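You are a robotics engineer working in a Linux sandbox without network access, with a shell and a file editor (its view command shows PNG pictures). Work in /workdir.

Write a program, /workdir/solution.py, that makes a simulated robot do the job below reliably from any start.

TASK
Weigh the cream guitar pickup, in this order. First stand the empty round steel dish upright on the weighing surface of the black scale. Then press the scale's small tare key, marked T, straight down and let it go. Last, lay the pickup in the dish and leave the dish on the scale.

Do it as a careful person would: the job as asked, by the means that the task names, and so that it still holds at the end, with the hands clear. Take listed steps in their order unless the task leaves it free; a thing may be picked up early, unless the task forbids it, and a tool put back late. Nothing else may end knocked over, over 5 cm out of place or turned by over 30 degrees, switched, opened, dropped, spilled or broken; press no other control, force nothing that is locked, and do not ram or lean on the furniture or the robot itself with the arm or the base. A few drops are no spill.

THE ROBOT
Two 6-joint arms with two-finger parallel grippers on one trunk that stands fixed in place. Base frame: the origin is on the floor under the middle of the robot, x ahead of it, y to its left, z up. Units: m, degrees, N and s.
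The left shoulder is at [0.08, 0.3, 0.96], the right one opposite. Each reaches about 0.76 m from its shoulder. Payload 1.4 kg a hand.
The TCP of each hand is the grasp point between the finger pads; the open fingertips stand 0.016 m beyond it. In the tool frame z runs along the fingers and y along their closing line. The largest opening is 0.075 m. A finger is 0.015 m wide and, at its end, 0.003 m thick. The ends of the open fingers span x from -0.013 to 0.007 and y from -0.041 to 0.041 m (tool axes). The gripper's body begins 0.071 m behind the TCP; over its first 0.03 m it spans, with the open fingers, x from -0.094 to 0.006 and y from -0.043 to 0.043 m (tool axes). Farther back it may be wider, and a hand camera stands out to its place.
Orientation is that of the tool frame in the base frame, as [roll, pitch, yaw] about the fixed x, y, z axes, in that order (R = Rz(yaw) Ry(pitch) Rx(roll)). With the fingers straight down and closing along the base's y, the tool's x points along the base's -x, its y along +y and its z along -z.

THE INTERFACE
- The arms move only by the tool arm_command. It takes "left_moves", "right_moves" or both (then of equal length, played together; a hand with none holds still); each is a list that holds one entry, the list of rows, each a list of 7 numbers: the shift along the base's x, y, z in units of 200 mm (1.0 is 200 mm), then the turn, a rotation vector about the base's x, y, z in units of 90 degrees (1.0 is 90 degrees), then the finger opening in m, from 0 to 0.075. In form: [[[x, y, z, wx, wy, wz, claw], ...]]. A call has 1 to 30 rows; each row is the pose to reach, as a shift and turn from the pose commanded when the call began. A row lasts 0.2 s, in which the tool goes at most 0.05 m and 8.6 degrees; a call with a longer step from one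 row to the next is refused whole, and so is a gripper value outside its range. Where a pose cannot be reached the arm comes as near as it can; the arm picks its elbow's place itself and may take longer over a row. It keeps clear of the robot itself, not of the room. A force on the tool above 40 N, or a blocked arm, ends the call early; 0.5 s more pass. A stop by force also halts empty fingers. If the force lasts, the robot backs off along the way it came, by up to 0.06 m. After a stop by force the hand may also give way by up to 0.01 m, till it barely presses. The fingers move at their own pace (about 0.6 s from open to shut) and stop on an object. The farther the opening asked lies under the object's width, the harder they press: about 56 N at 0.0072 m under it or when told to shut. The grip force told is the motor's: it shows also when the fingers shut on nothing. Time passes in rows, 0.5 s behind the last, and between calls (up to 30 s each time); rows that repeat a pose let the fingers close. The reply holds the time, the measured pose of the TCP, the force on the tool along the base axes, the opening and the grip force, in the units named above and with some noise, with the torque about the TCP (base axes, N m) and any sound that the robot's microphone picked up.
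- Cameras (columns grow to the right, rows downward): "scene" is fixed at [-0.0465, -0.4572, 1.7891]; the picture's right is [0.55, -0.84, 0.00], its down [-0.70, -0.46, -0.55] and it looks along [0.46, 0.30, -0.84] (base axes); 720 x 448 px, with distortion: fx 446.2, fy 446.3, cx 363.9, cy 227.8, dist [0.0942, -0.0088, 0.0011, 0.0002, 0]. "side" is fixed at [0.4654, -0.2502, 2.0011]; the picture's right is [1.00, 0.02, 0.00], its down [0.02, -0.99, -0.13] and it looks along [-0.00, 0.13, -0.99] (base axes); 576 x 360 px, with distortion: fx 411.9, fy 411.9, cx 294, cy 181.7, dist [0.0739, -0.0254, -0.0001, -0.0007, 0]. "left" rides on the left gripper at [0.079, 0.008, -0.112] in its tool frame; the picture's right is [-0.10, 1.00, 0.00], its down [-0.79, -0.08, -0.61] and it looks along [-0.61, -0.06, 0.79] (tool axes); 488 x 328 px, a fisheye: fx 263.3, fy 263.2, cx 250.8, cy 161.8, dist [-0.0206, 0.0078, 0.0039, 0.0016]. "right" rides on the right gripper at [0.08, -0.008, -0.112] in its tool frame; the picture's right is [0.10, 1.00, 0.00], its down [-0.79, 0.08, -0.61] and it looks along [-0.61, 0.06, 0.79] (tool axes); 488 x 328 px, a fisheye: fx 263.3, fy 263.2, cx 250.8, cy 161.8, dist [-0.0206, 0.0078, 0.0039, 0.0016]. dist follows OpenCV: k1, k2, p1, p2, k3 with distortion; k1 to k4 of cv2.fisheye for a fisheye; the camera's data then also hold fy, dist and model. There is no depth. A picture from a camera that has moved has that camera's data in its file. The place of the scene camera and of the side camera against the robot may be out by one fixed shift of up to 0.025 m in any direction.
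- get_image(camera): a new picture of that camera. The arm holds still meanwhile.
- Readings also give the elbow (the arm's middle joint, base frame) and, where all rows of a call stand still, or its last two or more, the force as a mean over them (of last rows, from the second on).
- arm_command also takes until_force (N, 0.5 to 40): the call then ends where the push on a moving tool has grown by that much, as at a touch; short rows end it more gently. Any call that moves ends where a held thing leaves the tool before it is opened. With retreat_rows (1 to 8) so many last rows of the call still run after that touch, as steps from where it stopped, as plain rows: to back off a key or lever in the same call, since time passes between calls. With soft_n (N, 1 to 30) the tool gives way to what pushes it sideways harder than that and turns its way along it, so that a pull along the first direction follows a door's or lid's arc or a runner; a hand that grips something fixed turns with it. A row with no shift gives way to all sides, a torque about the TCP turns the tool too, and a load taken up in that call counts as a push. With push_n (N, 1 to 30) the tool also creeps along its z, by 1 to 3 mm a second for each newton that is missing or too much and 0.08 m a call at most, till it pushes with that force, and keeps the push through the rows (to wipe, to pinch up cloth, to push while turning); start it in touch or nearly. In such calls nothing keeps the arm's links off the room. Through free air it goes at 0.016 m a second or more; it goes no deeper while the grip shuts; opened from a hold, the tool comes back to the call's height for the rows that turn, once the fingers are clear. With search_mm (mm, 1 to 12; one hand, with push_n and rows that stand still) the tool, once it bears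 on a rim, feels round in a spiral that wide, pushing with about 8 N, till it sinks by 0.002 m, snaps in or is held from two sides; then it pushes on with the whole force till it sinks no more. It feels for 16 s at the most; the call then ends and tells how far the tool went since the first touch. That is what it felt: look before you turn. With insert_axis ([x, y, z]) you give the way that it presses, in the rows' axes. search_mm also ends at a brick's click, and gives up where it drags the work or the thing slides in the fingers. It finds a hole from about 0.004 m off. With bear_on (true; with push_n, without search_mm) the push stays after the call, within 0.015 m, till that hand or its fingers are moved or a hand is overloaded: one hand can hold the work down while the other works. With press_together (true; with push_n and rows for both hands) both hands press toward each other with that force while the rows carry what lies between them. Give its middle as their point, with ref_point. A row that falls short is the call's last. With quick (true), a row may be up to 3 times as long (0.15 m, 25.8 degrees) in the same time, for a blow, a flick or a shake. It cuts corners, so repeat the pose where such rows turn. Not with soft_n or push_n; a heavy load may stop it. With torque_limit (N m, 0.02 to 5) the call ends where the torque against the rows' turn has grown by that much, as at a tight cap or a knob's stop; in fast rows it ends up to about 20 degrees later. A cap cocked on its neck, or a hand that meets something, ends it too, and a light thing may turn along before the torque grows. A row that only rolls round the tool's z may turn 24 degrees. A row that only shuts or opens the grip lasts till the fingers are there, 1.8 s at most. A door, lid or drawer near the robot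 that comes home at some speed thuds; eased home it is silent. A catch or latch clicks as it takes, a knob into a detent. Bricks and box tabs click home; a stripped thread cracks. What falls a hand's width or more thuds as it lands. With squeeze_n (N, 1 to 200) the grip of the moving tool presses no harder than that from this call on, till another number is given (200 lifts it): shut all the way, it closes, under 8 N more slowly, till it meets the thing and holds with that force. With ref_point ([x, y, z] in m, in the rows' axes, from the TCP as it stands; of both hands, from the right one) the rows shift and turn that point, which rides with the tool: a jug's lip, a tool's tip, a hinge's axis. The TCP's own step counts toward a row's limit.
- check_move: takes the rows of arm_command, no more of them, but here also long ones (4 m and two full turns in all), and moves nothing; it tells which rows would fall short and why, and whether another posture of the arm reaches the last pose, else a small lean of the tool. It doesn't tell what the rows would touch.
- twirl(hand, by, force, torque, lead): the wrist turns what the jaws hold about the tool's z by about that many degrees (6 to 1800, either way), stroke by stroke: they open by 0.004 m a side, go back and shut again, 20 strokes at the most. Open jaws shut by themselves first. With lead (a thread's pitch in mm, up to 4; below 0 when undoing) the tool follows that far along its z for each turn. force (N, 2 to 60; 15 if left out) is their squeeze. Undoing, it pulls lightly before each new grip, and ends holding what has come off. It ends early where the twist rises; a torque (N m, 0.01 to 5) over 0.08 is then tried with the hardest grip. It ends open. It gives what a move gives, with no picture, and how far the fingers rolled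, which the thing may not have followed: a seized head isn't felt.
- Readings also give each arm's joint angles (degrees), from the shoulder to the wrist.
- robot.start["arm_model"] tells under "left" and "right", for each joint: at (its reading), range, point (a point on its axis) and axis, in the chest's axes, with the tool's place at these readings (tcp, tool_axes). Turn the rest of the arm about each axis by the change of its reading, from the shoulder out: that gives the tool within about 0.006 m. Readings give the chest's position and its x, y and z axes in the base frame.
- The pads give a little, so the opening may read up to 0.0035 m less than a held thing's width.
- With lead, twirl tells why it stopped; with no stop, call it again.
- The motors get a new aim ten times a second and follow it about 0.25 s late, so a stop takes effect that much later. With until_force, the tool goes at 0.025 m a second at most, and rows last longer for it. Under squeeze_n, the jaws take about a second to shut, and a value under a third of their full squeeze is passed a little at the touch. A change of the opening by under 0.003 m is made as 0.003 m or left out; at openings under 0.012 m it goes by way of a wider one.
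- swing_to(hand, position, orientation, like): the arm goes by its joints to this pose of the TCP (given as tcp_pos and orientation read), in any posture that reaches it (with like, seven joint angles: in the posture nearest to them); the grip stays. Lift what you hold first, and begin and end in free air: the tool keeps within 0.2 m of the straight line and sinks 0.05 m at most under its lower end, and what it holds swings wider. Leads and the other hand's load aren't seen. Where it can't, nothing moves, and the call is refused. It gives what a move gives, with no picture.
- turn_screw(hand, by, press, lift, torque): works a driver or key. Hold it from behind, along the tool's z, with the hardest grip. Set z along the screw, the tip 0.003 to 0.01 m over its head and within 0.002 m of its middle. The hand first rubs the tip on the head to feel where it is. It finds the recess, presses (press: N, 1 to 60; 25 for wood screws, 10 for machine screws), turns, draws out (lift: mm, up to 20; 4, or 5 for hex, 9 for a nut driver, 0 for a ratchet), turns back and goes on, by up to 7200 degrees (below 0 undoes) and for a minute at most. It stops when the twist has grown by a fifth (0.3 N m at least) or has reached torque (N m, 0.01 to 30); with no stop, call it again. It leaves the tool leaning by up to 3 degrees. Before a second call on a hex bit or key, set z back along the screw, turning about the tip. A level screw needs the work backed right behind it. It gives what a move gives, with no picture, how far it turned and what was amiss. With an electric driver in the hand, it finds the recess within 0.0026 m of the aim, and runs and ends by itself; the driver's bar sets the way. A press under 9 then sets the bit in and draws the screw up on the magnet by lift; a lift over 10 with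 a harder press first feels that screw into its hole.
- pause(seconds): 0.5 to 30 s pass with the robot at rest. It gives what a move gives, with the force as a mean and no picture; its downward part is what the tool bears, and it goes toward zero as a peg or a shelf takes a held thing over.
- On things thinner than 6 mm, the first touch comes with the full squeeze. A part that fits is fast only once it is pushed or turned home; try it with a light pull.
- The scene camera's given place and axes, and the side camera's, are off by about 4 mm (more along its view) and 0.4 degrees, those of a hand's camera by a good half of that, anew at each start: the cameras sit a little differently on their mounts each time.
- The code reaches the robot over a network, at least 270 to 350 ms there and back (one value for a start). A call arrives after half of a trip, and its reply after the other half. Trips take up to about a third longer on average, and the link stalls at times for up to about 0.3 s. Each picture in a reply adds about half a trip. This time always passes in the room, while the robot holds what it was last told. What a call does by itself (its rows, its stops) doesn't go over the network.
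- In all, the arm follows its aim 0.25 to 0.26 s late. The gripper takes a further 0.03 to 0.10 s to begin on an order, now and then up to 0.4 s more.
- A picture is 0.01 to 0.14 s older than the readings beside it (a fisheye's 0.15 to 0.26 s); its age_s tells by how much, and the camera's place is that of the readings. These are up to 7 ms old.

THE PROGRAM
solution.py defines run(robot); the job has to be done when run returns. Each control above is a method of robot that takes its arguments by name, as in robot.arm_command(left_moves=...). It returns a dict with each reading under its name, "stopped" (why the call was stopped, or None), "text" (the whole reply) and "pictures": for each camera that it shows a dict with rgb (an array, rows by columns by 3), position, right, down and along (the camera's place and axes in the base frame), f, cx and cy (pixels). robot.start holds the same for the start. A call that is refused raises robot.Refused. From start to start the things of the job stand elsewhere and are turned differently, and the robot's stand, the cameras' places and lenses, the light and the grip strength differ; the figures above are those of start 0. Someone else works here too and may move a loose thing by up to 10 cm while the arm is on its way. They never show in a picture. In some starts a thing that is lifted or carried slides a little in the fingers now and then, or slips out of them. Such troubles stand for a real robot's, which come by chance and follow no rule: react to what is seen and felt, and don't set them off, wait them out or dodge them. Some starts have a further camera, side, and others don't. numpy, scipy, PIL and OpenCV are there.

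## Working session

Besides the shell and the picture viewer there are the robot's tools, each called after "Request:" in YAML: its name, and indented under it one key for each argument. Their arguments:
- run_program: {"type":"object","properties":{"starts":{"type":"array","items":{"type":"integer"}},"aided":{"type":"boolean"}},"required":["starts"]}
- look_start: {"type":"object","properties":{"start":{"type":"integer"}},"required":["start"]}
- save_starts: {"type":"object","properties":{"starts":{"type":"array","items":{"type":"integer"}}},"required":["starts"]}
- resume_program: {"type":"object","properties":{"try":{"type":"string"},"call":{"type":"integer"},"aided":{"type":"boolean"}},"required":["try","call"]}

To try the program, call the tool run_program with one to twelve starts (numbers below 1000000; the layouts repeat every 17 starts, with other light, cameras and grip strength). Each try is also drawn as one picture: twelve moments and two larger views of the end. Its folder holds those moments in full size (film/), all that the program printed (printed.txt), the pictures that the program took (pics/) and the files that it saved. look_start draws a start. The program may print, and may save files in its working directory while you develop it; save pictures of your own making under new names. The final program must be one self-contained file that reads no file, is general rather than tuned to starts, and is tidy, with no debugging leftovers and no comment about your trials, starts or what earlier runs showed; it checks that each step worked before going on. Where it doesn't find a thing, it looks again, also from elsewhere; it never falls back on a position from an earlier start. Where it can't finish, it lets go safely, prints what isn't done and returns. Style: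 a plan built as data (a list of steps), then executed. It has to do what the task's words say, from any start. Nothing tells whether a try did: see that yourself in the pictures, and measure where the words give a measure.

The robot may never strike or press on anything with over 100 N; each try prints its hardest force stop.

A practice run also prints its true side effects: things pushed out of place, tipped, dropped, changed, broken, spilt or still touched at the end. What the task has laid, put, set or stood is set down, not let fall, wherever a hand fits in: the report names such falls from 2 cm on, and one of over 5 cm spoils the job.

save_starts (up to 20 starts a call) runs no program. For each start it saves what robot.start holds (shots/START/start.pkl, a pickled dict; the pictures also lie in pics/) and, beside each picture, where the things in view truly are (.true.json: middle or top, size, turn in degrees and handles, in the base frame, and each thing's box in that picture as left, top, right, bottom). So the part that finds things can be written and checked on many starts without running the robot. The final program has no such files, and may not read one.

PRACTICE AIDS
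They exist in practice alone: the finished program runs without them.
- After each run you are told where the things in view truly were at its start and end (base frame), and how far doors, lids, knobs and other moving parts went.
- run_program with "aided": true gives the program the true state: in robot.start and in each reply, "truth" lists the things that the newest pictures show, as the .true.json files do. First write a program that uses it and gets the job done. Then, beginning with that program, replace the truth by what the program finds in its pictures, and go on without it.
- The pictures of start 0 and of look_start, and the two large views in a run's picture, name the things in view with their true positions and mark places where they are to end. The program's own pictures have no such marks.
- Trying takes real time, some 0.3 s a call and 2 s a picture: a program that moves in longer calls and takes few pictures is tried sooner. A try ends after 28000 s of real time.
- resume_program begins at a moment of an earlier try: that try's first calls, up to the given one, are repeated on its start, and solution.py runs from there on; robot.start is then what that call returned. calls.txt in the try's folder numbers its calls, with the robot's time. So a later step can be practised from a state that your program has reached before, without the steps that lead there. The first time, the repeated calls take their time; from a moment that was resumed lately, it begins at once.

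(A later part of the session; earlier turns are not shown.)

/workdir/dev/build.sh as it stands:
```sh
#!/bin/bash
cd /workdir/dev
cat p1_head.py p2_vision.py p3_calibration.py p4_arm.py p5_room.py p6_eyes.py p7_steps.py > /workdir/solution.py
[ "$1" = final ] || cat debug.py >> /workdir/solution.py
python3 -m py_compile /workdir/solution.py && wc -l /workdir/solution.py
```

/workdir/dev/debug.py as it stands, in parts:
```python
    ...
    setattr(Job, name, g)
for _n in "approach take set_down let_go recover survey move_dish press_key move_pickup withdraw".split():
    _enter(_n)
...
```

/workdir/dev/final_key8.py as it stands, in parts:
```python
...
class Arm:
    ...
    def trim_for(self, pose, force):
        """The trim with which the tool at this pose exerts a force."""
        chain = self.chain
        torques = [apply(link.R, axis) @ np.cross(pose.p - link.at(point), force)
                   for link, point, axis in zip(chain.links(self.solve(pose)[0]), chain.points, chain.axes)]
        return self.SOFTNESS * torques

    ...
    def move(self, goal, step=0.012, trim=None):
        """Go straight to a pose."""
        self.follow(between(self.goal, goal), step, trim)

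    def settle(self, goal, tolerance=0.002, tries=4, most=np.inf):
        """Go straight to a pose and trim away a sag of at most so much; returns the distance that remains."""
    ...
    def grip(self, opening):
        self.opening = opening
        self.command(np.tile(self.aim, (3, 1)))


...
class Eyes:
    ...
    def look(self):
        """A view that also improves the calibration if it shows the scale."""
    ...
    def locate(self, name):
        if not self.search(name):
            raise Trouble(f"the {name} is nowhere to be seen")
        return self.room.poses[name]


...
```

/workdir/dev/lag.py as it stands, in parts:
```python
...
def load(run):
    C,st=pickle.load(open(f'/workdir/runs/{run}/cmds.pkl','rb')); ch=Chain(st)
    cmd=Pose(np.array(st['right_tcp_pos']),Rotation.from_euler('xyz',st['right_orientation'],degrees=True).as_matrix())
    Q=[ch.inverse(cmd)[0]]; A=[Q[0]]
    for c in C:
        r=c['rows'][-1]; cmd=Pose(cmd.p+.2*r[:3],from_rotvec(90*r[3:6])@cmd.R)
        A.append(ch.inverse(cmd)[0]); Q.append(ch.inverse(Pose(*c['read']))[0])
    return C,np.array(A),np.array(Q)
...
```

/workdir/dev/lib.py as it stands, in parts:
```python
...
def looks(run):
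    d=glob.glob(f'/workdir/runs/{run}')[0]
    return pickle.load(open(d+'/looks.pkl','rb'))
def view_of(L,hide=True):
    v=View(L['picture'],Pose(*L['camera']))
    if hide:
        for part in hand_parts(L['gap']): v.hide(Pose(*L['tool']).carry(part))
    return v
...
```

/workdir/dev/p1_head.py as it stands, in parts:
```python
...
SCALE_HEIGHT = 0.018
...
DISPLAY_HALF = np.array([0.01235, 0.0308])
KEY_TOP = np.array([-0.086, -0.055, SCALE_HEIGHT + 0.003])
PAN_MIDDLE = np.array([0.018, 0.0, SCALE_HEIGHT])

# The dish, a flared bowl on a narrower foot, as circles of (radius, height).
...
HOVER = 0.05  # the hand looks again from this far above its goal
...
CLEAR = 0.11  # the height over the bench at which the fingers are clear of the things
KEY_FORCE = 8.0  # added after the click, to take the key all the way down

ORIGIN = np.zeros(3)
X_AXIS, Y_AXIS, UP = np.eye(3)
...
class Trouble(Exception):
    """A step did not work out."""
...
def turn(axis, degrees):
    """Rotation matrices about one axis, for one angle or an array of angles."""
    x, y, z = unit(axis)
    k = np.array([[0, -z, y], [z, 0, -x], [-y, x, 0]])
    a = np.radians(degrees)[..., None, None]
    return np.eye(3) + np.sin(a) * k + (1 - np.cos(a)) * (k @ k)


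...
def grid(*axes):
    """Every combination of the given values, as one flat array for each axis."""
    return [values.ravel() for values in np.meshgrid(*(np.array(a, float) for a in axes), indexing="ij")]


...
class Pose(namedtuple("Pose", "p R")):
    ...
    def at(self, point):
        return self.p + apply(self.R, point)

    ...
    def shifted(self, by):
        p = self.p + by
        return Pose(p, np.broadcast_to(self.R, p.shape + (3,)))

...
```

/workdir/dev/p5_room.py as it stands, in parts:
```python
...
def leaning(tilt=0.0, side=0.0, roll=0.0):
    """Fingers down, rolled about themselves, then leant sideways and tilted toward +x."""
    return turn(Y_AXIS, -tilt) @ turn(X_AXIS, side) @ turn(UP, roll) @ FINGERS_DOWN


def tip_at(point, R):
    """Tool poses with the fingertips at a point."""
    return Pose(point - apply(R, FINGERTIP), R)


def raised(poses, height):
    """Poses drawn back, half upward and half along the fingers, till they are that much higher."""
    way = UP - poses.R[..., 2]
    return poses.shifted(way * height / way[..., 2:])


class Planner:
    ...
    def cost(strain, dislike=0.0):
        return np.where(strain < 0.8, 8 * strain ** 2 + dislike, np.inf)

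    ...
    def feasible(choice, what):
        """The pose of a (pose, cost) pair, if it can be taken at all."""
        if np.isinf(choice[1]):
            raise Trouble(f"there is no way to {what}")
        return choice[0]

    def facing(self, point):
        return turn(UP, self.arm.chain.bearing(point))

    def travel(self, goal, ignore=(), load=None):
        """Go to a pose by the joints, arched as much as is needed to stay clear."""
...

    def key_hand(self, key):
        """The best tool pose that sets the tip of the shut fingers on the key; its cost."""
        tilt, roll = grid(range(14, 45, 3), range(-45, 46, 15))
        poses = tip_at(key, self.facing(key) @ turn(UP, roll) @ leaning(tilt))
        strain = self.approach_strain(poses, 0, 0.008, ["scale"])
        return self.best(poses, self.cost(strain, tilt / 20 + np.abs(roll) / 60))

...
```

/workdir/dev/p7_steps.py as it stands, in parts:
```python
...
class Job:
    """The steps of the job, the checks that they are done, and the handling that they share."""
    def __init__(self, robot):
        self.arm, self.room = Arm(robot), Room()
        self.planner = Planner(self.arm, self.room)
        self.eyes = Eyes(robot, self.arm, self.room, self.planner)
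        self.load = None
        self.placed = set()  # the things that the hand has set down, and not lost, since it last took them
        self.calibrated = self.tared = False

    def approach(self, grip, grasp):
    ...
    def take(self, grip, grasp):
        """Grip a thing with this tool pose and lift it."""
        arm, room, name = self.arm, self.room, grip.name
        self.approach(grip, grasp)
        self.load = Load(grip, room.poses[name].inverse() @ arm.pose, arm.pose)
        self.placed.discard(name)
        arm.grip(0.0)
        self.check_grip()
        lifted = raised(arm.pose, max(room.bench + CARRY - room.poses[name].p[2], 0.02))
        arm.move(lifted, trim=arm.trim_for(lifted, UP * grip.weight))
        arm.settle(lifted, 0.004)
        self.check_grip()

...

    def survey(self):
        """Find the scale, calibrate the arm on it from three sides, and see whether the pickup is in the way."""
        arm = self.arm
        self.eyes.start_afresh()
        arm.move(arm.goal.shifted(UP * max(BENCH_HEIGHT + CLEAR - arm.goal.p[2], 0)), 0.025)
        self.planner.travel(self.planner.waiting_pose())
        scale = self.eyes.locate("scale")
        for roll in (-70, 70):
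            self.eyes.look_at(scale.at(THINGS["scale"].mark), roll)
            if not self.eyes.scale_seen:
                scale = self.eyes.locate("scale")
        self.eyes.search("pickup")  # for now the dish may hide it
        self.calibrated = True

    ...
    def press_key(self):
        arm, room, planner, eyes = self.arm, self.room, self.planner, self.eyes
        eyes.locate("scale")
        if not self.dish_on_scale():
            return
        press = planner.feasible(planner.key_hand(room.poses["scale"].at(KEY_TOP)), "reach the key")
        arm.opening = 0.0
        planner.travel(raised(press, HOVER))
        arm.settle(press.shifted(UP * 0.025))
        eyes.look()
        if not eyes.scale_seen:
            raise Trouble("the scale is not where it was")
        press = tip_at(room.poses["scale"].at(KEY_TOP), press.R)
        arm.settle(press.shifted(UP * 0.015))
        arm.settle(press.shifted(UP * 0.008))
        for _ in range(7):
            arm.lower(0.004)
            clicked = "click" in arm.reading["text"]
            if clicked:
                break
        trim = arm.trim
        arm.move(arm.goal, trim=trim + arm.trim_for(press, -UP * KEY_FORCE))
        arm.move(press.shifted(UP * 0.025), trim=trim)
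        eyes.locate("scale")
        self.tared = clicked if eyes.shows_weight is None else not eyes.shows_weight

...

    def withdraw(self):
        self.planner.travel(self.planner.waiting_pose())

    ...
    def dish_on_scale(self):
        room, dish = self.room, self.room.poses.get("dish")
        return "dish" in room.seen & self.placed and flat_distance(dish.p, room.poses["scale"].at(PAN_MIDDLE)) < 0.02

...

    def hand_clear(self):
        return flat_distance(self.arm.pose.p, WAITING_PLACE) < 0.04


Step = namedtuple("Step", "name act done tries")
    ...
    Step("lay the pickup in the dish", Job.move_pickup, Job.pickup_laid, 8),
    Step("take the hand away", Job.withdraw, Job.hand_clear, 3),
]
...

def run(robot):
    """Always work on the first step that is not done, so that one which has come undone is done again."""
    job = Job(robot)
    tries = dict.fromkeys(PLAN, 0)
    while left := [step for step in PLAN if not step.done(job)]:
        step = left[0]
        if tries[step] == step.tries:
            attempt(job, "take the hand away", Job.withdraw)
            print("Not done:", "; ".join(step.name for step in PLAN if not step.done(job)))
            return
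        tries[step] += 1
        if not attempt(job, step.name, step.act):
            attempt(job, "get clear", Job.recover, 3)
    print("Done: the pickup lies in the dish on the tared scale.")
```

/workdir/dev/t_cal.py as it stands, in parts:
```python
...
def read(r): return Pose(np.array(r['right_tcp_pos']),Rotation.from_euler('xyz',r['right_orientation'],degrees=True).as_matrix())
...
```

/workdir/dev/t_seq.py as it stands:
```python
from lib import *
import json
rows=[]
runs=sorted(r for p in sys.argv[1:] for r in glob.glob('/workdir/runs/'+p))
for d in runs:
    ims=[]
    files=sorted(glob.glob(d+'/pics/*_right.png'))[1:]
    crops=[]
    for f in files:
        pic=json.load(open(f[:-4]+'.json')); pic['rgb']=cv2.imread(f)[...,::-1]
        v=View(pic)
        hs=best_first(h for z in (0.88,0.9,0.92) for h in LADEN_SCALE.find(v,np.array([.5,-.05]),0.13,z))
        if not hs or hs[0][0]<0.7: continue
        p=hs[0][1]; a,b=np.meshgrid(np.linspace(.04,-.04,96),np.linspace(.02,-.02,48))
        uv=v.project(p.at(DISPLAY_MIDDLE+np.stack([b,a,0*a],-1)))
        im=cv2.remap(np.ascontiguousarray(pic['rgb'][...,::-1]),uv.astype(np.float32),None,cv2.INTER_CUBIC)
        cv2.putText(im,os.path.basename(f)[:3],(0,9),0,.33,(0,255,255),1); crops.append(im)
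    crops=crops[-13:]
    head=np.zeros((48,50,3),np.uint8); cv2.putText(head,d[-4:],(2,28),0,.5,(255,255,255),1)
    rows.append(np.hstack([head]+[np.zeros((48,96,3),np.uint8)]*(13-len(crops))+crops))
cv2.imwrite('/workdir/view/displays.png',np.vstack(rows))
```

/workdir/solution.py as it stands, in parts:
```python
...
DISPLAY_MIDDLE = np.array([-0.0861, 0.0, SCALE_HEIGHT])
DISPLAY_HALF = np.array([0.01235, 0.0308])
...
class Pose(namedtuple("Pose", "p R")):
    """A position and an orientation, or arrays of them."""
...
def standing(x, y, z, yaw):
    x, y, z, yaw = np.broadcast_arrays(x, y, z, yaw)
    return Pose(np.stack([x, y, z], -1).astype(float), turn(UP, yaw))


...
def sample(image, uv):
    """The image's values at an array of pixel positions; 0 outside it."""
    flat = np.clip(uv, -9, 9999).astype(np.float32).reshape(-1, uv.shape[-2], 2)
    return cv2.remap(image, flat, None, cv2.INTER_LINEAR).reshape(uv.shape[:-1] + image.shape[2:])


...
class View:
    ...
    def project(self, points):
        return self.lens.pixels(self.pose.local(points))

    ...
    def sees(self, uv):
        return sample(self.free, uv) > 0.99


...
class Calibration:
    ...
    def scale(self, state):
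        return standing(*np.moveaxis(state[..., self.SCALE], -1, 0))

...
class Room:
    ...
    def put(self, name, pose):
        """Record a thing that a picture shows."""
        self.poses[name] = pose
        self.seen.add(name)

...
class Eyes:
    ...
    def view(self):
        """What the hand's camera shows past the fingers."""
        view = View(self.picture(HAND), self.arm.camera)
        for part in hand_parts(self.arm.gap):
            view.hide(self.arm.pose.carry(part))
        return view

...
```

```bash
cd /workdir/dev; python3 - <<'E'
def sub(f,a,b):
    s=open(f).read(); assert s.count(a)==1,(f,a,s.count(a)); open(f,'w').write(s.replace(a,b))
sub('p1_head.py','''KEY_TOP = np.array([-0.086, -0.055, SCALE_HEIGHT + 0.003])
''','''KEY_TOP = np.array([-0.086, -0.055, SCALE_HEIGHT + 0.003])
BARE_HOUSING = np.array([-0.086, 0.055, SCALE_HEIGHT])  # across the display from the key, and off the pan
''')
sub('p1_head.py','''KEY_FORCE = 8.0  # added after the click, to take the key all the way down
''','''KEY_FORCE = 8.0  # added after the click, to take the key all the way down
TOUCH_FORCE = 5.0  # just enough to get past the joints' friction
''')
sub('p5_room.py','''    def key_hand(self, key):
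        """The best tool pose that sets the tip of the shut fingers on the key; its cost."""
        tilt, roll = grid(range(14, 45, 3), range(-45, 46, 15))
        poses = tip_at(key, self.facing(key) @ turn(UP, roll) @ leaning(tilt))
''','''    def pointing_hand(self, spot):
        """The best tool pose that sets the tip of the shut fingers on a spot of the scale; its cost."""
        tilt, roll = grid(range(14, 45, 3), range(-45, 46, 15))
        poses = tip_at(spot, self.facing(spot) @ turn(UP, roll) @ leaning(tilt))
''')
sub('p7_steps.py','''        self.calibrated = self.tared = False
''','''        self.calibrated = self.tared = self.weighed = False
''')
sub('p7_steps.py','''        self.placed.discard(name)
        arm.grip(0.0)
''','''        self.placed.discard(name)
        self.weighed = False
        arm.grip(0.0)
''')
sub('p7_steps.py','''    def survey(self):
''','''    def point_at(self, spot):
        """Hold the tip of the shut fingers just above a spot of the scale; returns the tool pose that touches it."""
        arm, poses, planner = self.arm, self.room.poses, self.planner
        touch = planner.feasible(planner.pointing_hand(poses["scale"].at(spot)), "reach the scale")
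        arm.opening = 0.0
        planner.travel(raised(touch, HOVER))
        arm.settle(touch.shifted(UP * 0.025))
        self.eyes.look()
        if not self.eyes.scale_seen:
            raise Trouble("the scale is not where it was")
        touch = tip_at(poses["scale"].at(spot), touch.R)
        arm.settle(touch.shifted(UP * 0.015))
        arm.settle(touch.shifted(UP * 0.008))
        return touch

    def survey(self):
''')
sub('p7_steps.py','''        arm, room, planner, eyes = self.arm, self.room, self.planner, self.eyes
        eyes.locate("scale")
        if not self.dish_on_scale():
            return
        press = planner.feasible(planner.key_hand(room.poses["scale"].at(KEY_TOP)), "reach the key")
        arm.opening = 0.0
        planner.travel(raised(press, HOVER))
        arm.settle(press.shifted(UP * 0.025))
        eyes.look()
        if not eyes.scale_seen:
            raise Trouble("the scale is not where it was")
        press = tip_at(room.poses["scale"].at(KEY_TOP), press.R)
        arm.settle(press.shifted(UP * 0.015))
        arm.settle(press.shifted(UP * 0.008))
''','''        arm, eyes = self.arm, self.eyes
        eyes.locate("scale")
        if not self.dish_on_scale():
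            return
        press = self.point_at(KEY_TOP)
''')
sub('p7_steps.py','''    def withdraw(self):
''','''    def read_scale(self):
        """The display may keep a value from while the fingers held the load; a touch on the housing renews it."""
        arm, eyes = self.arm, self.eyes
        eyes.locate("scale")
        touch = self.point_at(BARE_HOUSING)
        trim = arm.trim
        arm.move(touch, 0.002, trim + arm.trim_for(touch, -UP * TOUCH_FORCE))
        arm.move(touch.shifted(UP * 0.025), trim=trim)
        eyes.locate("scale")
        self.weighed = bool(eyes.shows_weight)

    def withdraw(self):
''')
sub('p7_steps.py','''    def hand_clear(self):
''','''    def weight_shown(self):
        return self.weighed

    def hand_clear(self):
''')
sub('p7_steps.py','''    Step("take the hand away", Job.withdraw''','''    Step("see that the scale shows the weight", Job.read_scale, Job.weight_shown, 3),
    Step("take the hand away", Job.withdraw''')
sub('debug.py','move_pickup withdraw".split()','move_pickup point_at read_scale withdraw".split()')
E
./build.sh
```

```text
1657 /workdir/solution.py
```

Request:
run_program:
  starts: [5012,103,201,202]

```text
start 5012: the program ran to its end; ended at 269 s after 105 calls; force stops 0; side effects: none; picture: runs/049_start5012/film.png
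truly, at the start (base frame, m): steel parts dish middle [0.628, -0.487, 0.921], turned 10.0 degrees; bench scale pan top [0.608, -0.062, 0.918], turned -90.0 degrees; bench scale tare button middle [0.504, -0.117, 0.919], slid to -0.0 (shut 0.0, open 0.002); cream humbucker pickup middle [0.628, -0.232, 0.909], turned -87.0 degrees; parts dish top [0.628, -0.487, 0.914], turned 10.0 degrees; bench scale middle [0.59, -0.062, 0.909], turned -90.0 degrees
truly, at the end (base frame, m): steel parts dish middle [0.605, -0.059, 0.939], turned 45.0 degrees; bench scale pan top [0.608, -0.062, 0.918], turned -90.0 degrees; bench scale tare button middle [0.504, -0.117, 0.919], slid to -0.0 (shut 0.0, open 0.002); cream humbucker pickup middle [0.606, -0.061, 0.941], turned -155.0 degrees; parts dish top [0.605, -0.059, 0.932], turned 45.0 degrees; bench scale middle [0.59, -0.062, 0.909], turned -90.0 degrees; potentiometer middle [0.794, -0.362, 1.073], turned 180.0 degrees; amber control knob middle [0.795, -0.362, 0.993], turned -180.0 degrees; third second parts cabinet drawer middle [0.813, -0.361, 1.002], slid to 0.0 (shut 0.0, open 0.125); second second parts cabinet drawer middle [0.813, -0.361, 1.075], slid to 0.0 (shut 0.0, open 0.125); third left parts cabinet drawer middle [0.813, -0.264, 1.002], slid to 0.0 (shut 0.0, open 0.125); second left parts cabinet drawer middle [0.813, -0.264, 1.075], slid to 0.0 (shut 0.0, open 0.125); bottom second parts cabinet drawer middle [0.813, -0.361, 0.929], slid to 0.0 (shut 0.0, open 0.125); third third parts cabinet drawer middle [0.813, -0.458, 1.002], slid to 0.0 (shut 0.0, open 0.125); second third parts cabinet drawer middle [0.813, -0.458, 1.075], slid to 0.0 (shut 0.0, open 0.125); top second parts cabinet drawer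 middle [0.813, -0.361, 1.148], slid to 0.0 (shut 0.0, open 0.125)
truly, parts that move: bench scale tare button slides from 0 (shut) to 2 (open) mm: -0 at the start, -0 to 2 on the way, -0 at the end; third second parts cabinet drawer slides from 0 (shut) to 125 (open) mm: 0 at the start, 0 to 0 on the way, 0 at the end; second second parts cabinet drawer slides from 0 (shut) to 125 (open) mm: 0 at the start, 0 to 0 on the way, 0 at the end; third left parts cabinet drawer slides from 0 (shut) to 125 (open) mm: 0 at the start, 0 to 0 on the way, 0 at the end; second left parts cabinet drawer slides from 0 (shut) to 125 (open) mm: 0 at the start, 0 to 0 on the way, 0 at the end; bottom second parts cabinet drawer slides from 0 (shut) to 125 (open) mm: 0 at the start, 0 to 0 on the way, 0 at the end; third third parts cabinet drawer slides from 0 (shut) to 125 (open) mm: 0 at the start, 0 to 0 on the way, 0 at the end; bottom left parts cabinet drawer slides from 0 (shut) to 125 (open) mm: 0 at the start, 0 to 0 on the way, 0 at the end
Trying to lay the pickup in the dish: the pickup is not where it was.
Done: the pickup lies in the dish on the tared scale.

start 103: the program ran to its end; ended at 247 s after 108 calls; force stops 0; side effects: none; picture: runs/049_start103/film.png
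truly, at the start (base frame, m): steel parts dish middle [0.636, -0.367, 0.921], turned -14.0 degrees; bench scale pan top [0.608, 0.016, 0.918], turned -90.0 degrees; bench scale tare button middle [0.504, -0.039, 0.919], slid to -0.0 (shut 0.0, open 0.002); cream humbucker pickup middle [0.687, -0.21, 0.909], turned 98.0 degrees; parts dish top [0.636, -0.367, 0.914], turned -14.0 degrees; bench scale middle [0.59, 0.016, 0.909], turned -90.0 degrees
truly, at the end (base frame, m): steel parts dish middle [0.609, 0.018, 0.939], turned 35.0 degrees; bench scale pan top [0.608, 0.016, 0.918], turned -90.0 degrees; bench scale tare button middle [0.504, -0.039, 0.919], slid to -0.0 (shut 0.0, open 0.002); cream humbucker pickup middle [0.62, 0.021, 0.941], turned 120.0 degrees; parts dish top [0.609, 0.018, 0.932], turned 35.0 degrees; bench scale middle [0.59, 0.016, 0.909], turned -90.0 degrees; amber control knob middle [0.795, -0.362, 0.993], turned -180.0 degrees; potentiometer middle [0.794, -0.362, 1.073], turned 180.0 degrees; potentiometer middle [0.794, -0.265, 1.073], turned 180.0 degrees; black control knob middle [0.794, -0.265, 0.993], turned -180.0 degrees; neck screw middle [0.778, -0.268, 0.915], turned -171.0 degrees; third second parts cabinet drawer middle [0.813, -0.361, 1.002], slid to 0.0 (shut 0.0, open 0.125); spare bridge post middle [0.8, -0.459, 0.995], turned -171.0 degrees; second second parts cabinet drawer middle [0.813, -0.361, 1.075], slid to 0.0 (shut 0.0, open 0.125); third left parts cabinet drawer middle [0.813, -0.264, 1.002], slid to 0.0 (shut 0.0, open 0.125); bottom second parts cabinet drawer middle [0.813, -0.361, 0.929], slid to 0.0 (shut 0.0, open 0.125)
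truly, parts that move: bench scale tare button slides from 0 (shut) to 2 (open) mm: -0 at the start, -0 to 2 on the way, -0 at the end; third second parts cabinet drawer slides from 0 (shut) to 125 (open) mm: 0 at the start, 0 to 0 on the way, 0 at the end; second second parts cabinet drawer slides from 0 (shut) to 125 (open) mm: 0 at the start, 0 to 0 on the way, 0 at the end; third left parts cabinet drawer slides from 0 (shut) to 125 (open) mm: 0 at the start, 0 to 0 on the way, 0 at the end; second left parts cabinet drawer slides from 0 (shut) to 125 (open) mm: 0 at the start, 0 to 0 on the way, 0 at the end; bottom left parts cabinet drawer slides from 0 (shut) to 125 (open) mm: 0 at the start, 0 to 0 on the way, 0 at the end; top left parts cabinet drawer slides from 0 (shut) to 125 (open) mm: 0 at the start, 0 to 0 on the way, 0 at the end; bottom second parts cabinet drawer slides from 0 (shut) to 125 (open) mm: 0 at the start, 0 to 0 on the way, 0 at the end
Done: the pickup lies in the dish on the tared scale.

start 201: the program ran to its end; ended at 246 s after 102 calls; force stops 0; side effects: none; picture: runs/049_start201/film.png
truly, at the start (base frame, m): steel parts dish middle [0.628, -0.487, 0.921], turned 10.0 degrees; bench scale pan top [0.608, -0.062, 0.918], turned -90.0 degrees; bench scale tare button middle [0.504, -0.117, 0.919], slid to -0.0 (shut 0.0, open 0.002); cream humbucker pickup middle [0.628, -0.232, 0.909], turned -87.0 degrees; parts dish top [0.628, -0.487, 0.914], turned 10.0 degrees; bench scale middle [0.59, -0.062, 0.909], turned -90.0 degrees
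truly, at the end (base frame, m): steel parts dish middle [0.609, -0.059, 0.939], turned 53.0 degrees; bench scale pan top [0.608, -0.062, 0.918], turned -90.0 degrees; bench scale tare button middle [0.504, -0.117, 0.919], slid to -0.0 (shut 0.0, open 0.002); cream humbucker pickup middle [0.61, -0.062, 0.941], turned -64.0 degrees; parts dish top [0.609, -0.059, 0.932], turned 53.0 degrees; bench scale middle [0.59, -0.062, 0.909], turned -90.0 degrees; potentiometer middle [0.794, -0.362, 1.073], turned 180.0 degrees; amber control knob middle [0.795, -0.362, 0.993], turned -180.0 degrees; potentiometer middle [0.794, -0.265, 1.073], turned 180.0 degrees; black control knob middle [0.794, -0.265, 0.993], turned -180.0 degrees; third second parts cabinet drawer middle [0.813, -0.361, 1.002], slid to 0.0 (shut 0.0, open 0.125); second second parts cabinet drawer middle [0.813, -0.361, 1.075], slid to 0.0 (shut 0.0, open 0.125); third left parts cabinet drawer middle [0.813, -0.264, 1.002], slid to 0.0 (shut 0.0, open 0.125); second left parts cabinet drawer middle [0.813, -0.264, 1.075], slid to 0.0 (shut 0.0, open 0.125); bottom second parts cabinet drawer middle [0.813, -0.361, 0.929], slid to 0.0 (shut 0.0, open 0.125); third third parts cabinet drawer middle [0.813, -0.458, 1.002], slid to 0.0 (shut 0.0, open 0.125)
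truly, parts that move: bench scale tare button slides from 0 (shut) to 2 (open) mm: -0 at the start, -0 to 2 on the way, -0 at the end; third second parts cabinet drawer slides from 0 (shut) to 125 (open) mm: 0 at the start, 0 to 0 on the way, 0 at the end; second second parts cabinet drawer slides from 0 (shut) to 125 (open) mm: 0 at the start, 0 to 0 on the way, 0 at the end; third left parts cabinet drawer slides from 0 (shut) to 125 (open) mm: 0 at the start, 0 to 0 on the way, 0 at the end; second left parts cabinet drawer slides from 0 (shut) to 125 (open) mm: 0 at the start, 0 to 0 on the way, 0 at the end; bottom second parts cabinet drawer slides from 0 (shut) to 125 (open) mm: 0 at the start, 0 to 0 on the way, 0 at the end; third third parts cabinet drawer slides from 0 (shut) to 125 (open) mm: 0 at the start, 0 to 0 on the way, 0 at the end; bottom left parts cabinet drawer slides from 0 (shut) to 125 (open) mm: 0 at the start, 0 to 0 on the way, 0 at the end
Done: the pickup lies in the dish on the tared scale.

start 202: the program ran to its end; ended at 232 s after 95 calls; force stops 0; side effects: none; picture: runs/049_start202/film.png
truly, at the start (base frame, m): steel parts dish middle [0.629, -0.303, 0.921], turned -45.0 degrees; bench scale pan top [0.608, 0.011, 0.918], turned -90.0 degrees; bench scale tare button middle [0.504, -0.044, 0.919], slid to -0.0 (shut 0.0, open 0.002); cream humbucker pickup middle [0.694, -0.154, 0.909], turned -167.0 degrees; parts dish top [0.629, -0.303, 0.914], turned -45.0 degrees; bench scale middle [0.59, 0.011, 0.909], turned -90.0 degrees; bottom left parts cabinet drawer middle [0.813, -0.264, 0.929], slid to 0.0 (shut 0.0, open 0.125); bottom second parts cabinet drawer middle [0.813, -0.361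, 0.929], slid to 0.0 (shut 0.0, open 0.125); third left parts cabinet drawer middle [0.813, -0.264, 1.002], slid to 0.0 (shut 0.0, open 0.125); third second parts cabinet drawer middle [0.813, -0.361, 1.002], slid to 0.0 (shut 0.0, open 0.125); right cupboard door middle [0.457, -0.425, 0.47], turned to 0.0 degrees (shut 0.0, open 105.0); tremolo spring middle [0.8, -0.482, 0.916], turned -171.0 degrees; tremolo spring middle [0.812, -0.458, 0.916], turned -180.0 degrees; spare bridge post middle [0.8, -0.459, 0.995], turned -171.0 degrees; bottom third parts cabinet drawer middle [0.813, -0.458, 0.929], slid to 0.0 (shut 0.0, open 0.125); spare bridge post middle [0.812, -0.435, 0.995], turned 180.0 degrees
truly, at the end (base frame, m): steel parts dish middle [0.613, 0.012, 0.939], turned -10.0 degrees; bench scale pan top [0.608, 0.011, 0.918], turned -90.0 degrees; bench scale tare button middle [0.504, -0.044, 0.919], slid to -0.0 (shut 0.0, open 0.002); cream humbucker pickup middle [0.612, 0.01, 0.941], turned -151.0 degrees; parts dish top [0.613, 0.012, 0.932], turned -10.0 degrees; bench scale middle [0.59, 0.011, 0.909], turned -90.0 degrees; amber control knob middle [0.795, -0.362, 0.993], turned -180.0 degrees; third second parts cabinet drawer middle [0.813, -0.361, 1.002], slid to 0.0 (shut 0.0, open 0.125); second second parts cabinet drawer middle [0.813, -0.361, 1.075], slid to 0.0 (shut 0.0, open 0.125); third left parts cabinet drawer middle [0.813, -0.264, 1.002], slid to 0.0 (shut 0.0, open 0.125); second left parts cabinet drawer middle [0.813, -0.264, 1.075], slid to 0.0 (shut 0.0, open 0.125); bottom second parts cabinet drawer middle [0.813, -0.361, 0.929], slid to 0.0 (shut 0.0, open 0.125); third third parts cabinet drawer middle [0.813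, -0.458, 1.002], slid to 0.0 (shut 0.0, open 0.125); second third parts cabinet drawer middle [0.813, -0.458, 1.075], slid to 0.0 (shut 0.0, open 0.125); top second parts cabinet drawer middle [0.813, -0.361, 1.148], slid to 0.0 (shut 0.0, open 0.125); bottom left parts cabinet drawer middle [0.813, -0.264, 0.929], slid to 0.0 (shut 0.0, open 0.125)
truly, parts that move: bench scale tare button slides from 0 (shut) to 2 (open) mm: -0 at the start, -0 to 2 on the way, -0 at the end; bottom left parts cabinet drawer slides from 0 (shut) to 125 (open) mm: 0 at the start, 0 to 0 on the way, 0 at the end; bottom second parts cabinet drawer slides from 0 (shut) to 125 (open) mm: 0 at the start, 0 to 0 on the way, 0 at the end; third left parts cabinet drawer slides from 0 (shut) to 125 (open) mm: 0 at the start, 0 to 0 on the way, 0 at the end; third second parts cabinet drawer slides from 0 (shut) to 125 (open) mm: 0 at the start, 0 to 0 on the way, 0 at the end; right cupboard door turns from 0 (shut) to 105 (open) degrees: 0 at the start, 0 to 0 on the way, 0 at the end; bottom third parts cabinet drawer slides from 0 (shut) to 125 (open) mm: 0 at the start, 0 to 0 on the way, 0 at the end; second left parts cabinet drawer slides from 0 (shut) to 125 (open) mm: 0 at the start, 0 to 0 on the way, 0 at the end
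Done: the pickup lies in the dish on the tared scale.
```

```bash
cd /workdir/dev; for r in ../runs/049_*; do echo "--- $r"; awk '/== read_scale/{f=1} f' $r/dbg.txt | cut -c1-150; done; python3 t_seq.py "049_*"
```

```text
--- ../runs/049_start103
== read_scale
  #92 t213 n4 g[ 472.2  -16.7 1034.1] e[-1.1 -0.  -9.8] a1.2 F[2.  1.  1.1] gap 75.0/0   
LOOK #93 scale_seen True weight True q [ 0.1 -1.1  0.9  1.2 -1.1  2.2] scale [583.5  23.9 904.4] 0.3 slack [ 0.1 -0.8  0.3]
SPOT scale [583.5  23.9 904.4] 0.3 score 0.60  
== point_at
  #94 t216 n4 g[479.7  63.3 988.1] e[-1.5 -0.7  0.4] a0.3 F[-0.9 -0.5  1.5] gap 0.0/37   
  #95 t219 n6 g[492.7  74.5 963.1] e[-1.9 -2.  -0.4] a0.4 F[-5.2 -4.7 -1.8] gap 0.0/38   
  #96 t220 n1 g[492.7  74.5 963.1] e[0.1 1.1 0.7] a0.4 F[-6.1 -3.9 -1.2] gap 0.0/38   
 settle 1.3 trim [-0.   0.4 -0.6 -0.2 -0.2  0. ] q [40.8 46.7 49.  44.9 91.  -2. ]
LOOK #97 scale_seen True weight True q [ 0.1 -0.8  0.7  1.1 -1.1  2.3] scale [584.7  24.  903.5] 0.2 slack [0.7 0.5 0.9]
  #98 t223 n3 g[494.   74.8 952.2] e[1.7 2.4 3.6] a0.7 F[2.  2.4 0.9] gap 0.0/38   
  #99 t224 n1 g[494.   74.8 952.2] e[ 0.6  1.1 -2.7] a0.2 F[ 1.1  0.8 -1.2] gap 0.0/38   
  #100 t226 n1 g[494.   74.8 952.2] e[-0.9 -0.1 -3.1] a0.6 F[ 1.3  2.6 -1.2] gap 0.0/38   
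  #101 t227 n1 g[494.   74.8 952.2] e[ 0.6 -0.3  3.6] a0.6 F[4.6 2.9 1.7] gap 0.0/38   
  #102 t229 n2 g[494.   74.8 952.2] e[ 0.   0.7 -3.2] a0.1 F[-4.1 -3.5 -0.6] gap 0.0/38   
 settle 3.2 trim [-0.2 -0.3  0.8 -0.5 -0.2  0. ] q [40.6 46.3 52.6 41.8 90.7 -2.4]
  #103 t231 n3 g[494.   74.8 945.2] e[-0.1 -1.1 -1.2] a0.3 F[4.2 4.6 1.6] gap 0.0/38   
 settle 1.6 trim [-0.2 -0.3  0.8 -0.5 -0.2  0. ] q [40.5 46.2 53.8 41.  90.7 -2.4]
  #104 t237 n22 g[494.   74.8 937.2] e[-1.8 -0.5  1.8] a0.3 F[2.6 0.8 5.4] gap 0.0/38   
  #105 t239 n6 g[494.   74.8 962.2] e[ 0.2 -1.2 -5.7] a0.7 F[-3.8 -2.3 -2.2] gap 0.0/38   
  #106 t242 n6 g[ 484.9   -7.  1009.1] e[-0.6 -0.4 -3.6] a0.8 F[3.4 3.  0.2] gap 75.0/0   
LOOK #107 scale_seen True weight True q [ 0.1 -0.8  0.8  1.1 -1.1  2.3] scale [584.6  23.7 903.6] 0.2 slack [ 0.2  1.1 -0. ]
SPOT scale [584.6  23.7 903.6] 0.2 score 0.60  
== withdraw
  #108 t247 n15 g[ 400. -350. 1030.] e[-0.5 -0.5 -2.4] a0.4 F[5.3 0.  2.1] gap 75.0/0   
--- ../runs/049_start201
== read_scale
  #89 t216 n3 g[ 486.5  -79.8 1015.2] e[-0.9 -2.6 -3.7] a0.5 F[-0.6 -0.5 -1.4] gap 75.1/0   
LOOK #90 scale_seen True weight True q [-0.  -0.6  1.9  2.7 -1.4 -4.1] scale [574.  -59.2 901.1] 0.1 slack [ 0.1 -0.6  0. ]
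SPOT scale [574.  -59.2 901.1] 0.1 score 0.59  
== point_at
  #91 t220 n4 g[476.4 -12.3 985.7] e[ 0.2 -1.2 -1. ] a0.3 F[-3.5 -2.5 -2. ] gap 0.0/38   
  #92 t222 n6 g[485.9  -5.8 960.7] e[-0.4 -1.3  0.1] a0.2 F[-1.7 -1.2  0.6] gap 0.0/38   
 settle 1.3 trim [0. 0. 0. 0. 0. 0.] q [34.6 44.3 47.9 57.7 91.4  4.3]
LOOK #93 scale_seen True weight True q [-0.1 -0.6  1.8  2.8 -1.4 -4.2] scale [574.  -59.5 901.3] 0.1 slack [-0.2 -0.1  0.4]
  #94 t226 n4 g[485.8  -6.1 950.8] e[-0.4 -0.8 -3.2] a0.7 F[6.1 5.  0.7] gap 0.0/39   
  #95 t227 n1 g[485.8  -6.1 950.8] e[-0.   0.  -0.5] a0.2 F[4.6 4.1 1.5] gap 0.0/39   
 settle 0.5 trim [ 0.1 -0.6  0.4 -0.5  0.  -0. ] q [34.6 43.5 51.6 54.5 91.2  4.2]
  #96 t229 n3 g[485.8  -6.1 943.8] e[ 0.6  0.1 -3.5] a0.2 F[-1.  -1.  -0.1] gap 0.0/38   
  #97 t230 n1 g[485.8  -6.1 943.8] e[ 0.4 -0.4  1.8] a0.3 F[ 0.2 -0.4 -2.2] gap 0.0/39   
 settle 1.8 trim [ 0.1 -0.6 -0.3  0.2  0.1  0.2] q [34.6 43.4 52.9 53.4 91.4  4.2]
  #98 t236 n19 g[485.8  -6.1 935.8] e[-3.2 -0.8  1.3] a0.4 F[4.2 3.2 6.4] gap 0.0/38   
  #99 t238 n5 g[485.8  -6.1 960.8] e[ 1.4 -1.3  4.2] a0.5 F[2.2 2.6 2.6] gap 0.0/38   
  #100 t240 n5 g[ 486.2  -79.9 1015.5] e[-0.1  1.6  2. ] a0.4 F[6.3 3.8 3.8] gap 75.1/0   
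LOOK #101 scale_seen True weight True q [-0.  -0.5  1.6  2.9 -1.4 -4.2] scale [574.1 -59.3 901.6] 0.1 slack [0.9 1.7 0.2]
SPOT scale [574.1 -59.3 901.6] 0.1 score 0.60  
== withdraw
  #102 t245 n13 g[ 400. -350. 1030.] e[-0.5  1.  -0.9] a0.4 F[ 4.3 -0.8  3.1] gap 75.1/0   
--- ../runs/049_start202
== read_scale
  #81 t201 n3 g[ 469.5  -28.6 1033. ] e[ 0.2 -1.3 -2.8] a0.4 F[-0.4 -1.8 -1.6] gap 74.5/0   
LOOK #82 scale_seen True weight True q [ 0.4 -1.3  1.9  1.6  0.8 -1.7] scale [579.9  12.  902.8] 0.2 slack [ 0.3 -0.7 -0.3]
SPOT scale [579.9  12.  902.8] 0.2 score 0.55  
== point_at
  #83 t204 n5 g[477.7  53.2 986.8] e[0.5 0.8 1.1] a0.3 F[-3.2 -3.8 -1.4] gap 0.0/43   
  #84 t207 n6 g[489.8  63.4 961.8] e[ 0.7 -0.9  2.1] a0.3 F[-3.5 -3.6 -2. ] gap 0.0/43   
  #85 t208 n1 g[489.8  63.4 961.8] e[ 0.8  1.1 -1.2] a0.2 F[1.5 0.5 1.7] gap 0.0/43   
 settle 1.8 trim [ 0.1  0.2 -0.   0.  -0.   0.2] q [39.8 48.7 44.5 49.7 89.1  1.9]
LOOK #86 scale_seen True weight True q [ 0.5 -1.   1.6  1.5  0.8 -1.8] scale [580.3  13.3 902. ] 0.4 slack [ 1.  -0.2  0.9]
  #87 t211 n3 g[490.   64.4 951. ] e[-1.  -0.4 -6.6] a1.1 F[5.8 4.7 1.2] gap 0.0/43   
  #88 t212 n1 g[490.   64.4 951. ] e[1.1 1.6 1.3] a0.6 F[6.5 4.6 2.3] gap 0.0/43   
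  #89 t214 n1 g[490.   64.4 951. ] e[-0.5 -0.5 -1.9] a0.4 F[-1.7 -0.8  0.8] gap 0.0/43   
 settle 2.0 trim [ 0.1 -0.7  0.5 -0.2  0.1  0. ] q [39.7 47.7 48.2 47.2 89.   1.6]
  #90 t216 n3 g[490.   64.4 944. ] e[-0.5  0.3  0.4] a0.3 F[5.  4.5 1.8] gap 0.0/43   
 settle 0.7 trim [ 0.1 -0.7  0.5 -0.2  0.1  0. ] q [39.8 47.5 49.6 45.8 88.9  1.7]
  #91 t221 n21 g[490.   64.4 936. ] e[-3.7 -2.8  0.8] a0.6 F[-2.2 -0.6  2.9] gap 0.0/43   
  #92 t224 n6 g[490.   64.4 961. ] e[-0.1 -0.4 -2. ] a0.5 F[-4.1 -3.  -2.4] gap 0.0/42   
  #93 t226 n6 g[ 469.4  -26.9 1032.5] e[ 1.1 -0.7 -2. ] a0.5 F[5.5 3.4 3.2] gap 74.9/0   
LOOK #94 scale_seen True weight True q [ 0.6 -1.   1.6  1.6  0.8 -1.8] scale [580.1  13.7 902.3] 0.4 slack [ 0.3  1.3 -0.2]
SPOT scale [580.1  13.7 902.3] 0.4 score 0.55  
== withdraw
  #95 t232 n15 g[ 400. -350. 1030.] e[ 0.7 -0.9 -1.1] a0.3 F[4.3 0.  2.1] gap 74.9/0   
--- ../runs/049_start5012
== read_scale
  #91 t236 n3 g[ 486.4  -77.2 1015.5] e[ 0.6 -0.8 -0.4] a0.3 F[-6.  -3.3 -2.8] gap 75.0/0   
LOOK #92 scale_seen True weight True q [-0.2 -0.2  1.   3.2 -1.6 -4.8] scale [574.9 -58.6 901.4] 0.4 slack [-0.  -0.7 -0.7]
SPOT scale [574.9 -58.6 901.4] 0.4 score 0.49  
== point_at
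  #93 t240 n7 g[477.  -12.2 985.9] e[ 1.1 -0.1 -0.4] a0.3 F[-3.1 -3.3 -1.5] gap 0.0/39   
  #94 t242 n6 g[486.5  -5.6 960.9] e[-0.8 -0.6 -1.3] a0.4 F[-3.3 -3.9 -0.2] gap 0.0/40   
 settle 1.6 trim [0. 0. 0. 0. 0. 0.] q [34.8 45.  47.  58.5 91.5  4.8]
LOOK #95 scale_seen True weight True q [-0.1 -0.1  1.   3.2 -1.6 -4.7] scale [575.  -58.2 901. ] 0.4 slack [ 0.4  0.  -0. ]
  #96 t246 n4 g[486.5  -5.2 950.5] e[-1.2 -0.3 -5.1] a0.5 F[6.5 4.1 1.4] gap 0.0/40   
  #97 t248 n1 g[486.5  -5.2 950.5] e[-0.2 -0.6  3.1] a0.4 F[-1.  -1.3 -1.2] gap 0.0/39   
  #98 t249 n2 g[486.5  -5.2 950.5] e[0.5 1.9 1.5] a0.7 F[-5.3 -2.6 -1.2] gap 0.0/39   
  #99 t251 n1 g[486.5  -5.2 950.5] e[-0.3 -0.6 -0.2] a0.5 F[-7.2 -5.1 -2.5] gap 0.0/40   
 settle 0.7 trim [-0.1  0.6 -1.3  1.   0.2  0. ] q [34.7 44.5 49.9 56.  91.6  4.7]
  #100 t253 n3 g[486.5  -5.2 943.5] e[-0.   0.1  0.7] a0.6 F[4.5 3.2 1.9] gap 0.0/40   
 settle 0.7 trim [-0.1  0.6 -1.3  1.   0.2  0. ] q [34.7 44.5 51.1 54.7 91.5  4.6]
  #101 t258 n18 g[486.5  -5.2 935.5] e[-1.7 -1.8  1.1] a0.6 F[3.5 2.7 7.2] gap 0.0/40   
  #102 t260 n5 g[486.5  -5.2 960.5] e[ 0.6 -1.   1.2] a0.5 F[ 0.4 -0.4  0.7] gap 0.0/40   
  #103 t263 n8 g[ 486.4  -76.8 1015.1] e[-2.7  0.6 -4.9] a1.2 F[4.4 4.5 2.5] gap 74.8/0   
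LOOK #104 scale_seen True weight True q [-0.  -0.   0.9  3.2 -1.6 -4.7] scale [574.9 -57.3 900.7] 0.5 slack [-0.6  1.3 -0.2]
SPOT scale [574.9 -57.3 900.7] 0.5 score 0.47  
== withdraw
  #105 t268 n16 g[ 400. -350. 1030.] e[-3.7  0.   0.1] a0.3 F[ 4.5 -0.5  2.3] gap 74.8/0   
```

View /workdir/view/displays.png

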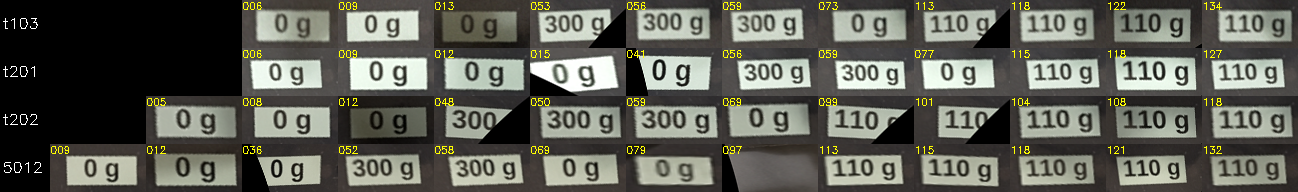

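```bash
cd /workdir/dev; python3 - <<'E'
def sub(f,a,b):
    s=open(f).read(); assert s.count(a)==1,(f,a,s.count(a)); open(f,'w').write(s.replace(a,b))
sub('p7_steps.py','''        self.weighed = bool(eyes.shows_weight)
''','''        if not eyes.shows_weight:
            raise Trouble("no weight can be made out on the display")
        self.weighed = True
''')
E
cat > t_wt.py <<'E'
from lib import *
import collections,re
def ratio(view,scale):
    down, along = np.meshgrid(np.linspace(-0.75, 0.75, 14), np.linspace(-0.85, 0.85, 35))
    uv = view.project(scale.at(DISPLAY_MIDDLE + np.stack([down, along, 0 * down], -1) * np.append(DISPLAY_HALF, 0)))
    if not view.sees(uv).all(): return None
    ink, outer = sample(view.grey, uv).std(1), np.abs(along[:, 0]) > 0.62
    return ink[outer].mean()/ink[~outer].mean()
C=collections.Counter(); R=[]
for d in sorted(glob.glob('/workdir/runs/0[2-4]*')):
    if not os.path.exists(d+'/dbg.txt'): continue
    T=open(d+'/dbg.txt').read()
    for m in re.finditer(r'LOOK #\d+ scale_seen True weight (\w+)[^\n]*\nSPOT scale',T): C[m[1]]+=1
    if 'Done' not in open(d+'/printed.txt').read() or not os.path.exists(d+'/looks.pkl'): continue
    ns=[int(m[1]) for m in re.finditer(r'LOOK #(\d+) scale_seen True',T[T.rfind('== let_go'):])]
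    for L in pickle.load(open(d+'/looks.pkl','rb')):
        if L['n'] in ns:
            r=ratio(view_of(L),Pose(*L['things']['scale']))
            if r is not None: R.append((round(float(r),2),os.path.basename(d)))
print('looks at the scale:',C); R.sort(); print(len(R),R[:12],R[-3:])
E
python3 t_wt.py
./build.sh final; python3 - <<'E'
import pickle,numpy as np
C,start=pickle.load(open('/workdir/runs/049_start5012/cmds.pkl','rb')); L=pickle.load(open('/workdir/runs/049_start5012/looks.pkl','rb'))[-1]
start={k:v for k,v in start.items() if k!='text'}
open('/workdir/solution.py','a').write(f'''

def run(robot):
    from numpy import array
    robot.start = {{**{start!r}, **robot.start}}
    first = {{**robot.start, **{start!r}}}
    global Chain
    _Chain = Chain
    Chain = lambda s: _Chain(first)
    job = Job(robot); c = job.arm.calibration
    c.state[:] = {L['state'].tolist()}
    job.room.bench = c.state[14]; job.room.put("scale", c.scale(c.state))
    job.room.put("dish", standing(*{np.array(L['things']['dish'][0]).tolist()}, 0))
    job.read_scale(); print("weighed", job.weighed); job.withdraw()
''')
E
sed -n 185,205p ../solution.py
```

```text
looks at the scale: Counter({'True': 125, 'False': 109})
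55 [(0.87, '049_start202'), (0.88, '049_start103'), (0.89, '049_start103'), (0.91, '024_start152'), (0.94, '030_start3003'), (0.96, '024_start155'), (0.96, '049_start103'), (0.97, '029_start171'), (0.98, '025_start159'), (0.98, '035_start189'), (0.98, '049_start201'), (0.98, '049_start201')] [(1.08, '049_start5012'), (1.1, '029_start176'), (1.14, '034_start185')]
1563 /workdir/solution.py


class Chain:
    """Forward and inverse kinematics of the arm, for single poses or arrays of them."""

    LEAST_BEND = 14  # a straighter elbow is hard to control

    def __init__(self, start):
        model = start["arm_model"][HAND]
        chest, axes = np.array(start["chest position"]), np.array(start["chest axes"])
        used = [i for i, axis in enumerate(model["axis"]) if np.linalg.norm(axis) > 0.5]
        self.at = np.array(model["at"])[used]
        self.low, self.high = np.array(model["range"])[used].T
        self.points = chest + np.array(model["point"])[used] @ axes
        self.axes = unit(np.array(model["axis"])[used] @ axes)
        self.tool = Pose(chest + np.array(model["tcp"]) @ axes,
                         from_rotvec(to_rotvec((np.array(model["tool_axes"]) @ axes).T)))
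        self.wrist = self.points[5] + self.axes[5] * ((self.points[4] - self.points[5]) @ self.axes[5])
        self.upper, self.lower = np.diff(self.points[1:4], axis=0)
        self.straight = self.at[2] - angle_about(self.axes[1], self.upper, self.lower)  # the elbow's reading
        self.low[2] = self.straight + self.LEAST_BEND / 2
```

Request:
resume_program:
  try: "041_start5012"
  call: 77

```text
start 5012: the program ran to its end; ended at 232 s after 19 calls; force stops 0; side effects: none; picture: runs/050_start5012/film.png
truly, at the start (base frame, m): steel parts dish middle [0.628, -0.487, 0.921], turned 10.0 degrees; bench scale pan top [0.608, -0.062, 0.918], turned -90.0 degrees; bench scale tare button middle [0.504, -0.117, 0.919], slid to -0.0 (shut 0.0, open 0.002); cream humbucker pickup middle [0.628, -0.232, 0.909], turned -87.0 degrees; parts dish top [0.628, -0.487, 0.914], turned 10.0 degrees; bench scale middle [0.59, -0.062, 0.909], turned -90.0 degrees
truly, at the end (base frame, m): steel parts dish middle [0.606, -0.059, 0.939], turned 55.0 degrees; bench scale pan top [0.608, -0.062, 0.918], turned -90.0 degrees; bench scale tare button middle [0.504, -0.117, 0.919], slid to -0.0 (shut 0.0, open 0.002); cream humbucker pickup middle [0.603, -0.062, 0.941], turned -67.0 degrees; parts dish top [0.606, -0.059, 0.932], turned 55.0 degrees; bench scale middle [0.59, -0.062, 0.909], turned -90.0 degrees; potentiometer middle [0.794, -0.362, 1.073], turned 180.0 degrees; amber control knob middle [0.795, -0.362, 0.993], turned -180.0 degrees; black control knob middle [0.794, -0.265, 0.993], turned -180.0 degrees; third second parts cabinet drawer middle [0.813, -0.361, 1.002], slid to 0.0 (shut 0.0, open 0.125); second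 second parts cabinet drawer middle [0.813, -0.361, 1.075], slid to 0.0 (shut 0.0, open 0.125); third left parts cabinet drawer middle [0.813, -0.264, 1.002], slid to 0.0 (shut 0.0, open 0.125); second left parts cabinet drawer middle [0.813, -0.264, 1.075], slid to 0.0 (shut 0.0, open 0.125); bottom second parts cabinet drawer middle [0.813, -0.361, 0.929], slid to 0.0 (shut 0.0, open 0.125); top second parts cabinet drawer middle [0.813, -0.361, 1.148], slid to 0.0 (shut 0.0, open 0.125); third third parts cabinet drawer middle [0.813, -0.458, 1.002], slid to 0.0 (shut 0.0, open 0.125)
truly, parts that move: bench scale tare button slides from 0 (shut) to 2 (open) mm: -0 at the start, -0 to -0 on the way, -0 at the end; third left parts cabinet drawer slides from 0 (shut) to 125 (open) mm: 0 at the start, 0 to 0 on the way, 0 at the end; second left parts cabinet drawer slides from 0 (shut) to 125 (open) mm: 0 at the start, 0 to 0 on the way, 0 at the end; bottom left parts cabinet drawer slides from 0 (shut) to 125 (open) mm: 0 at the start, 0 to 0 on the way, 0 at the end; top left parts cabinet drawer slides from 0 (shut) to 125 (open) mm: 0 at the start, 0 to 0 on the way, 0 at the end; third second parts cabinet drawer slides from 0 (shut) to 125 (open) mm: 0 at the start, 0 to 0 on the way, 0 at the end; second second parts cabinet drawer slides from 0 (shut) to 125 (open) mm: 0 at the start, 0 to 0 on the way, 0 at the end; bottom second parts cabinet drawer slides from 0 (shut) to 125 (open) mm: 0 at the start, 0 to 0 on the way, 0 at the end
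weighed True
```

```bash
cd /workdir; ls runs/050*/pics/*.png; python3 - <<'E'
import cv2,glob,numpy as np,os
ims=[]
for f in sorted(glob.glob('/workdir/runs/050*/pics/*_right.png'))[-4:]:
    im=cv2.imread(f)[::-1,::-1].copy(); cv2.putText(im,os.path.basename(f)[:3],(4,16),0,.55,(0,255,255),2); ims.append(im)
cv2.imwrite('/workdir/view/x.png',np.hstack(ims))
E
```

```text
runs/050_start5012/pics/103_right.png
runs/050_start5012/pics/105_right.png
runs/050_start5012/pics/112_right.png
runs/050_start5012/pics/124_right.png
```

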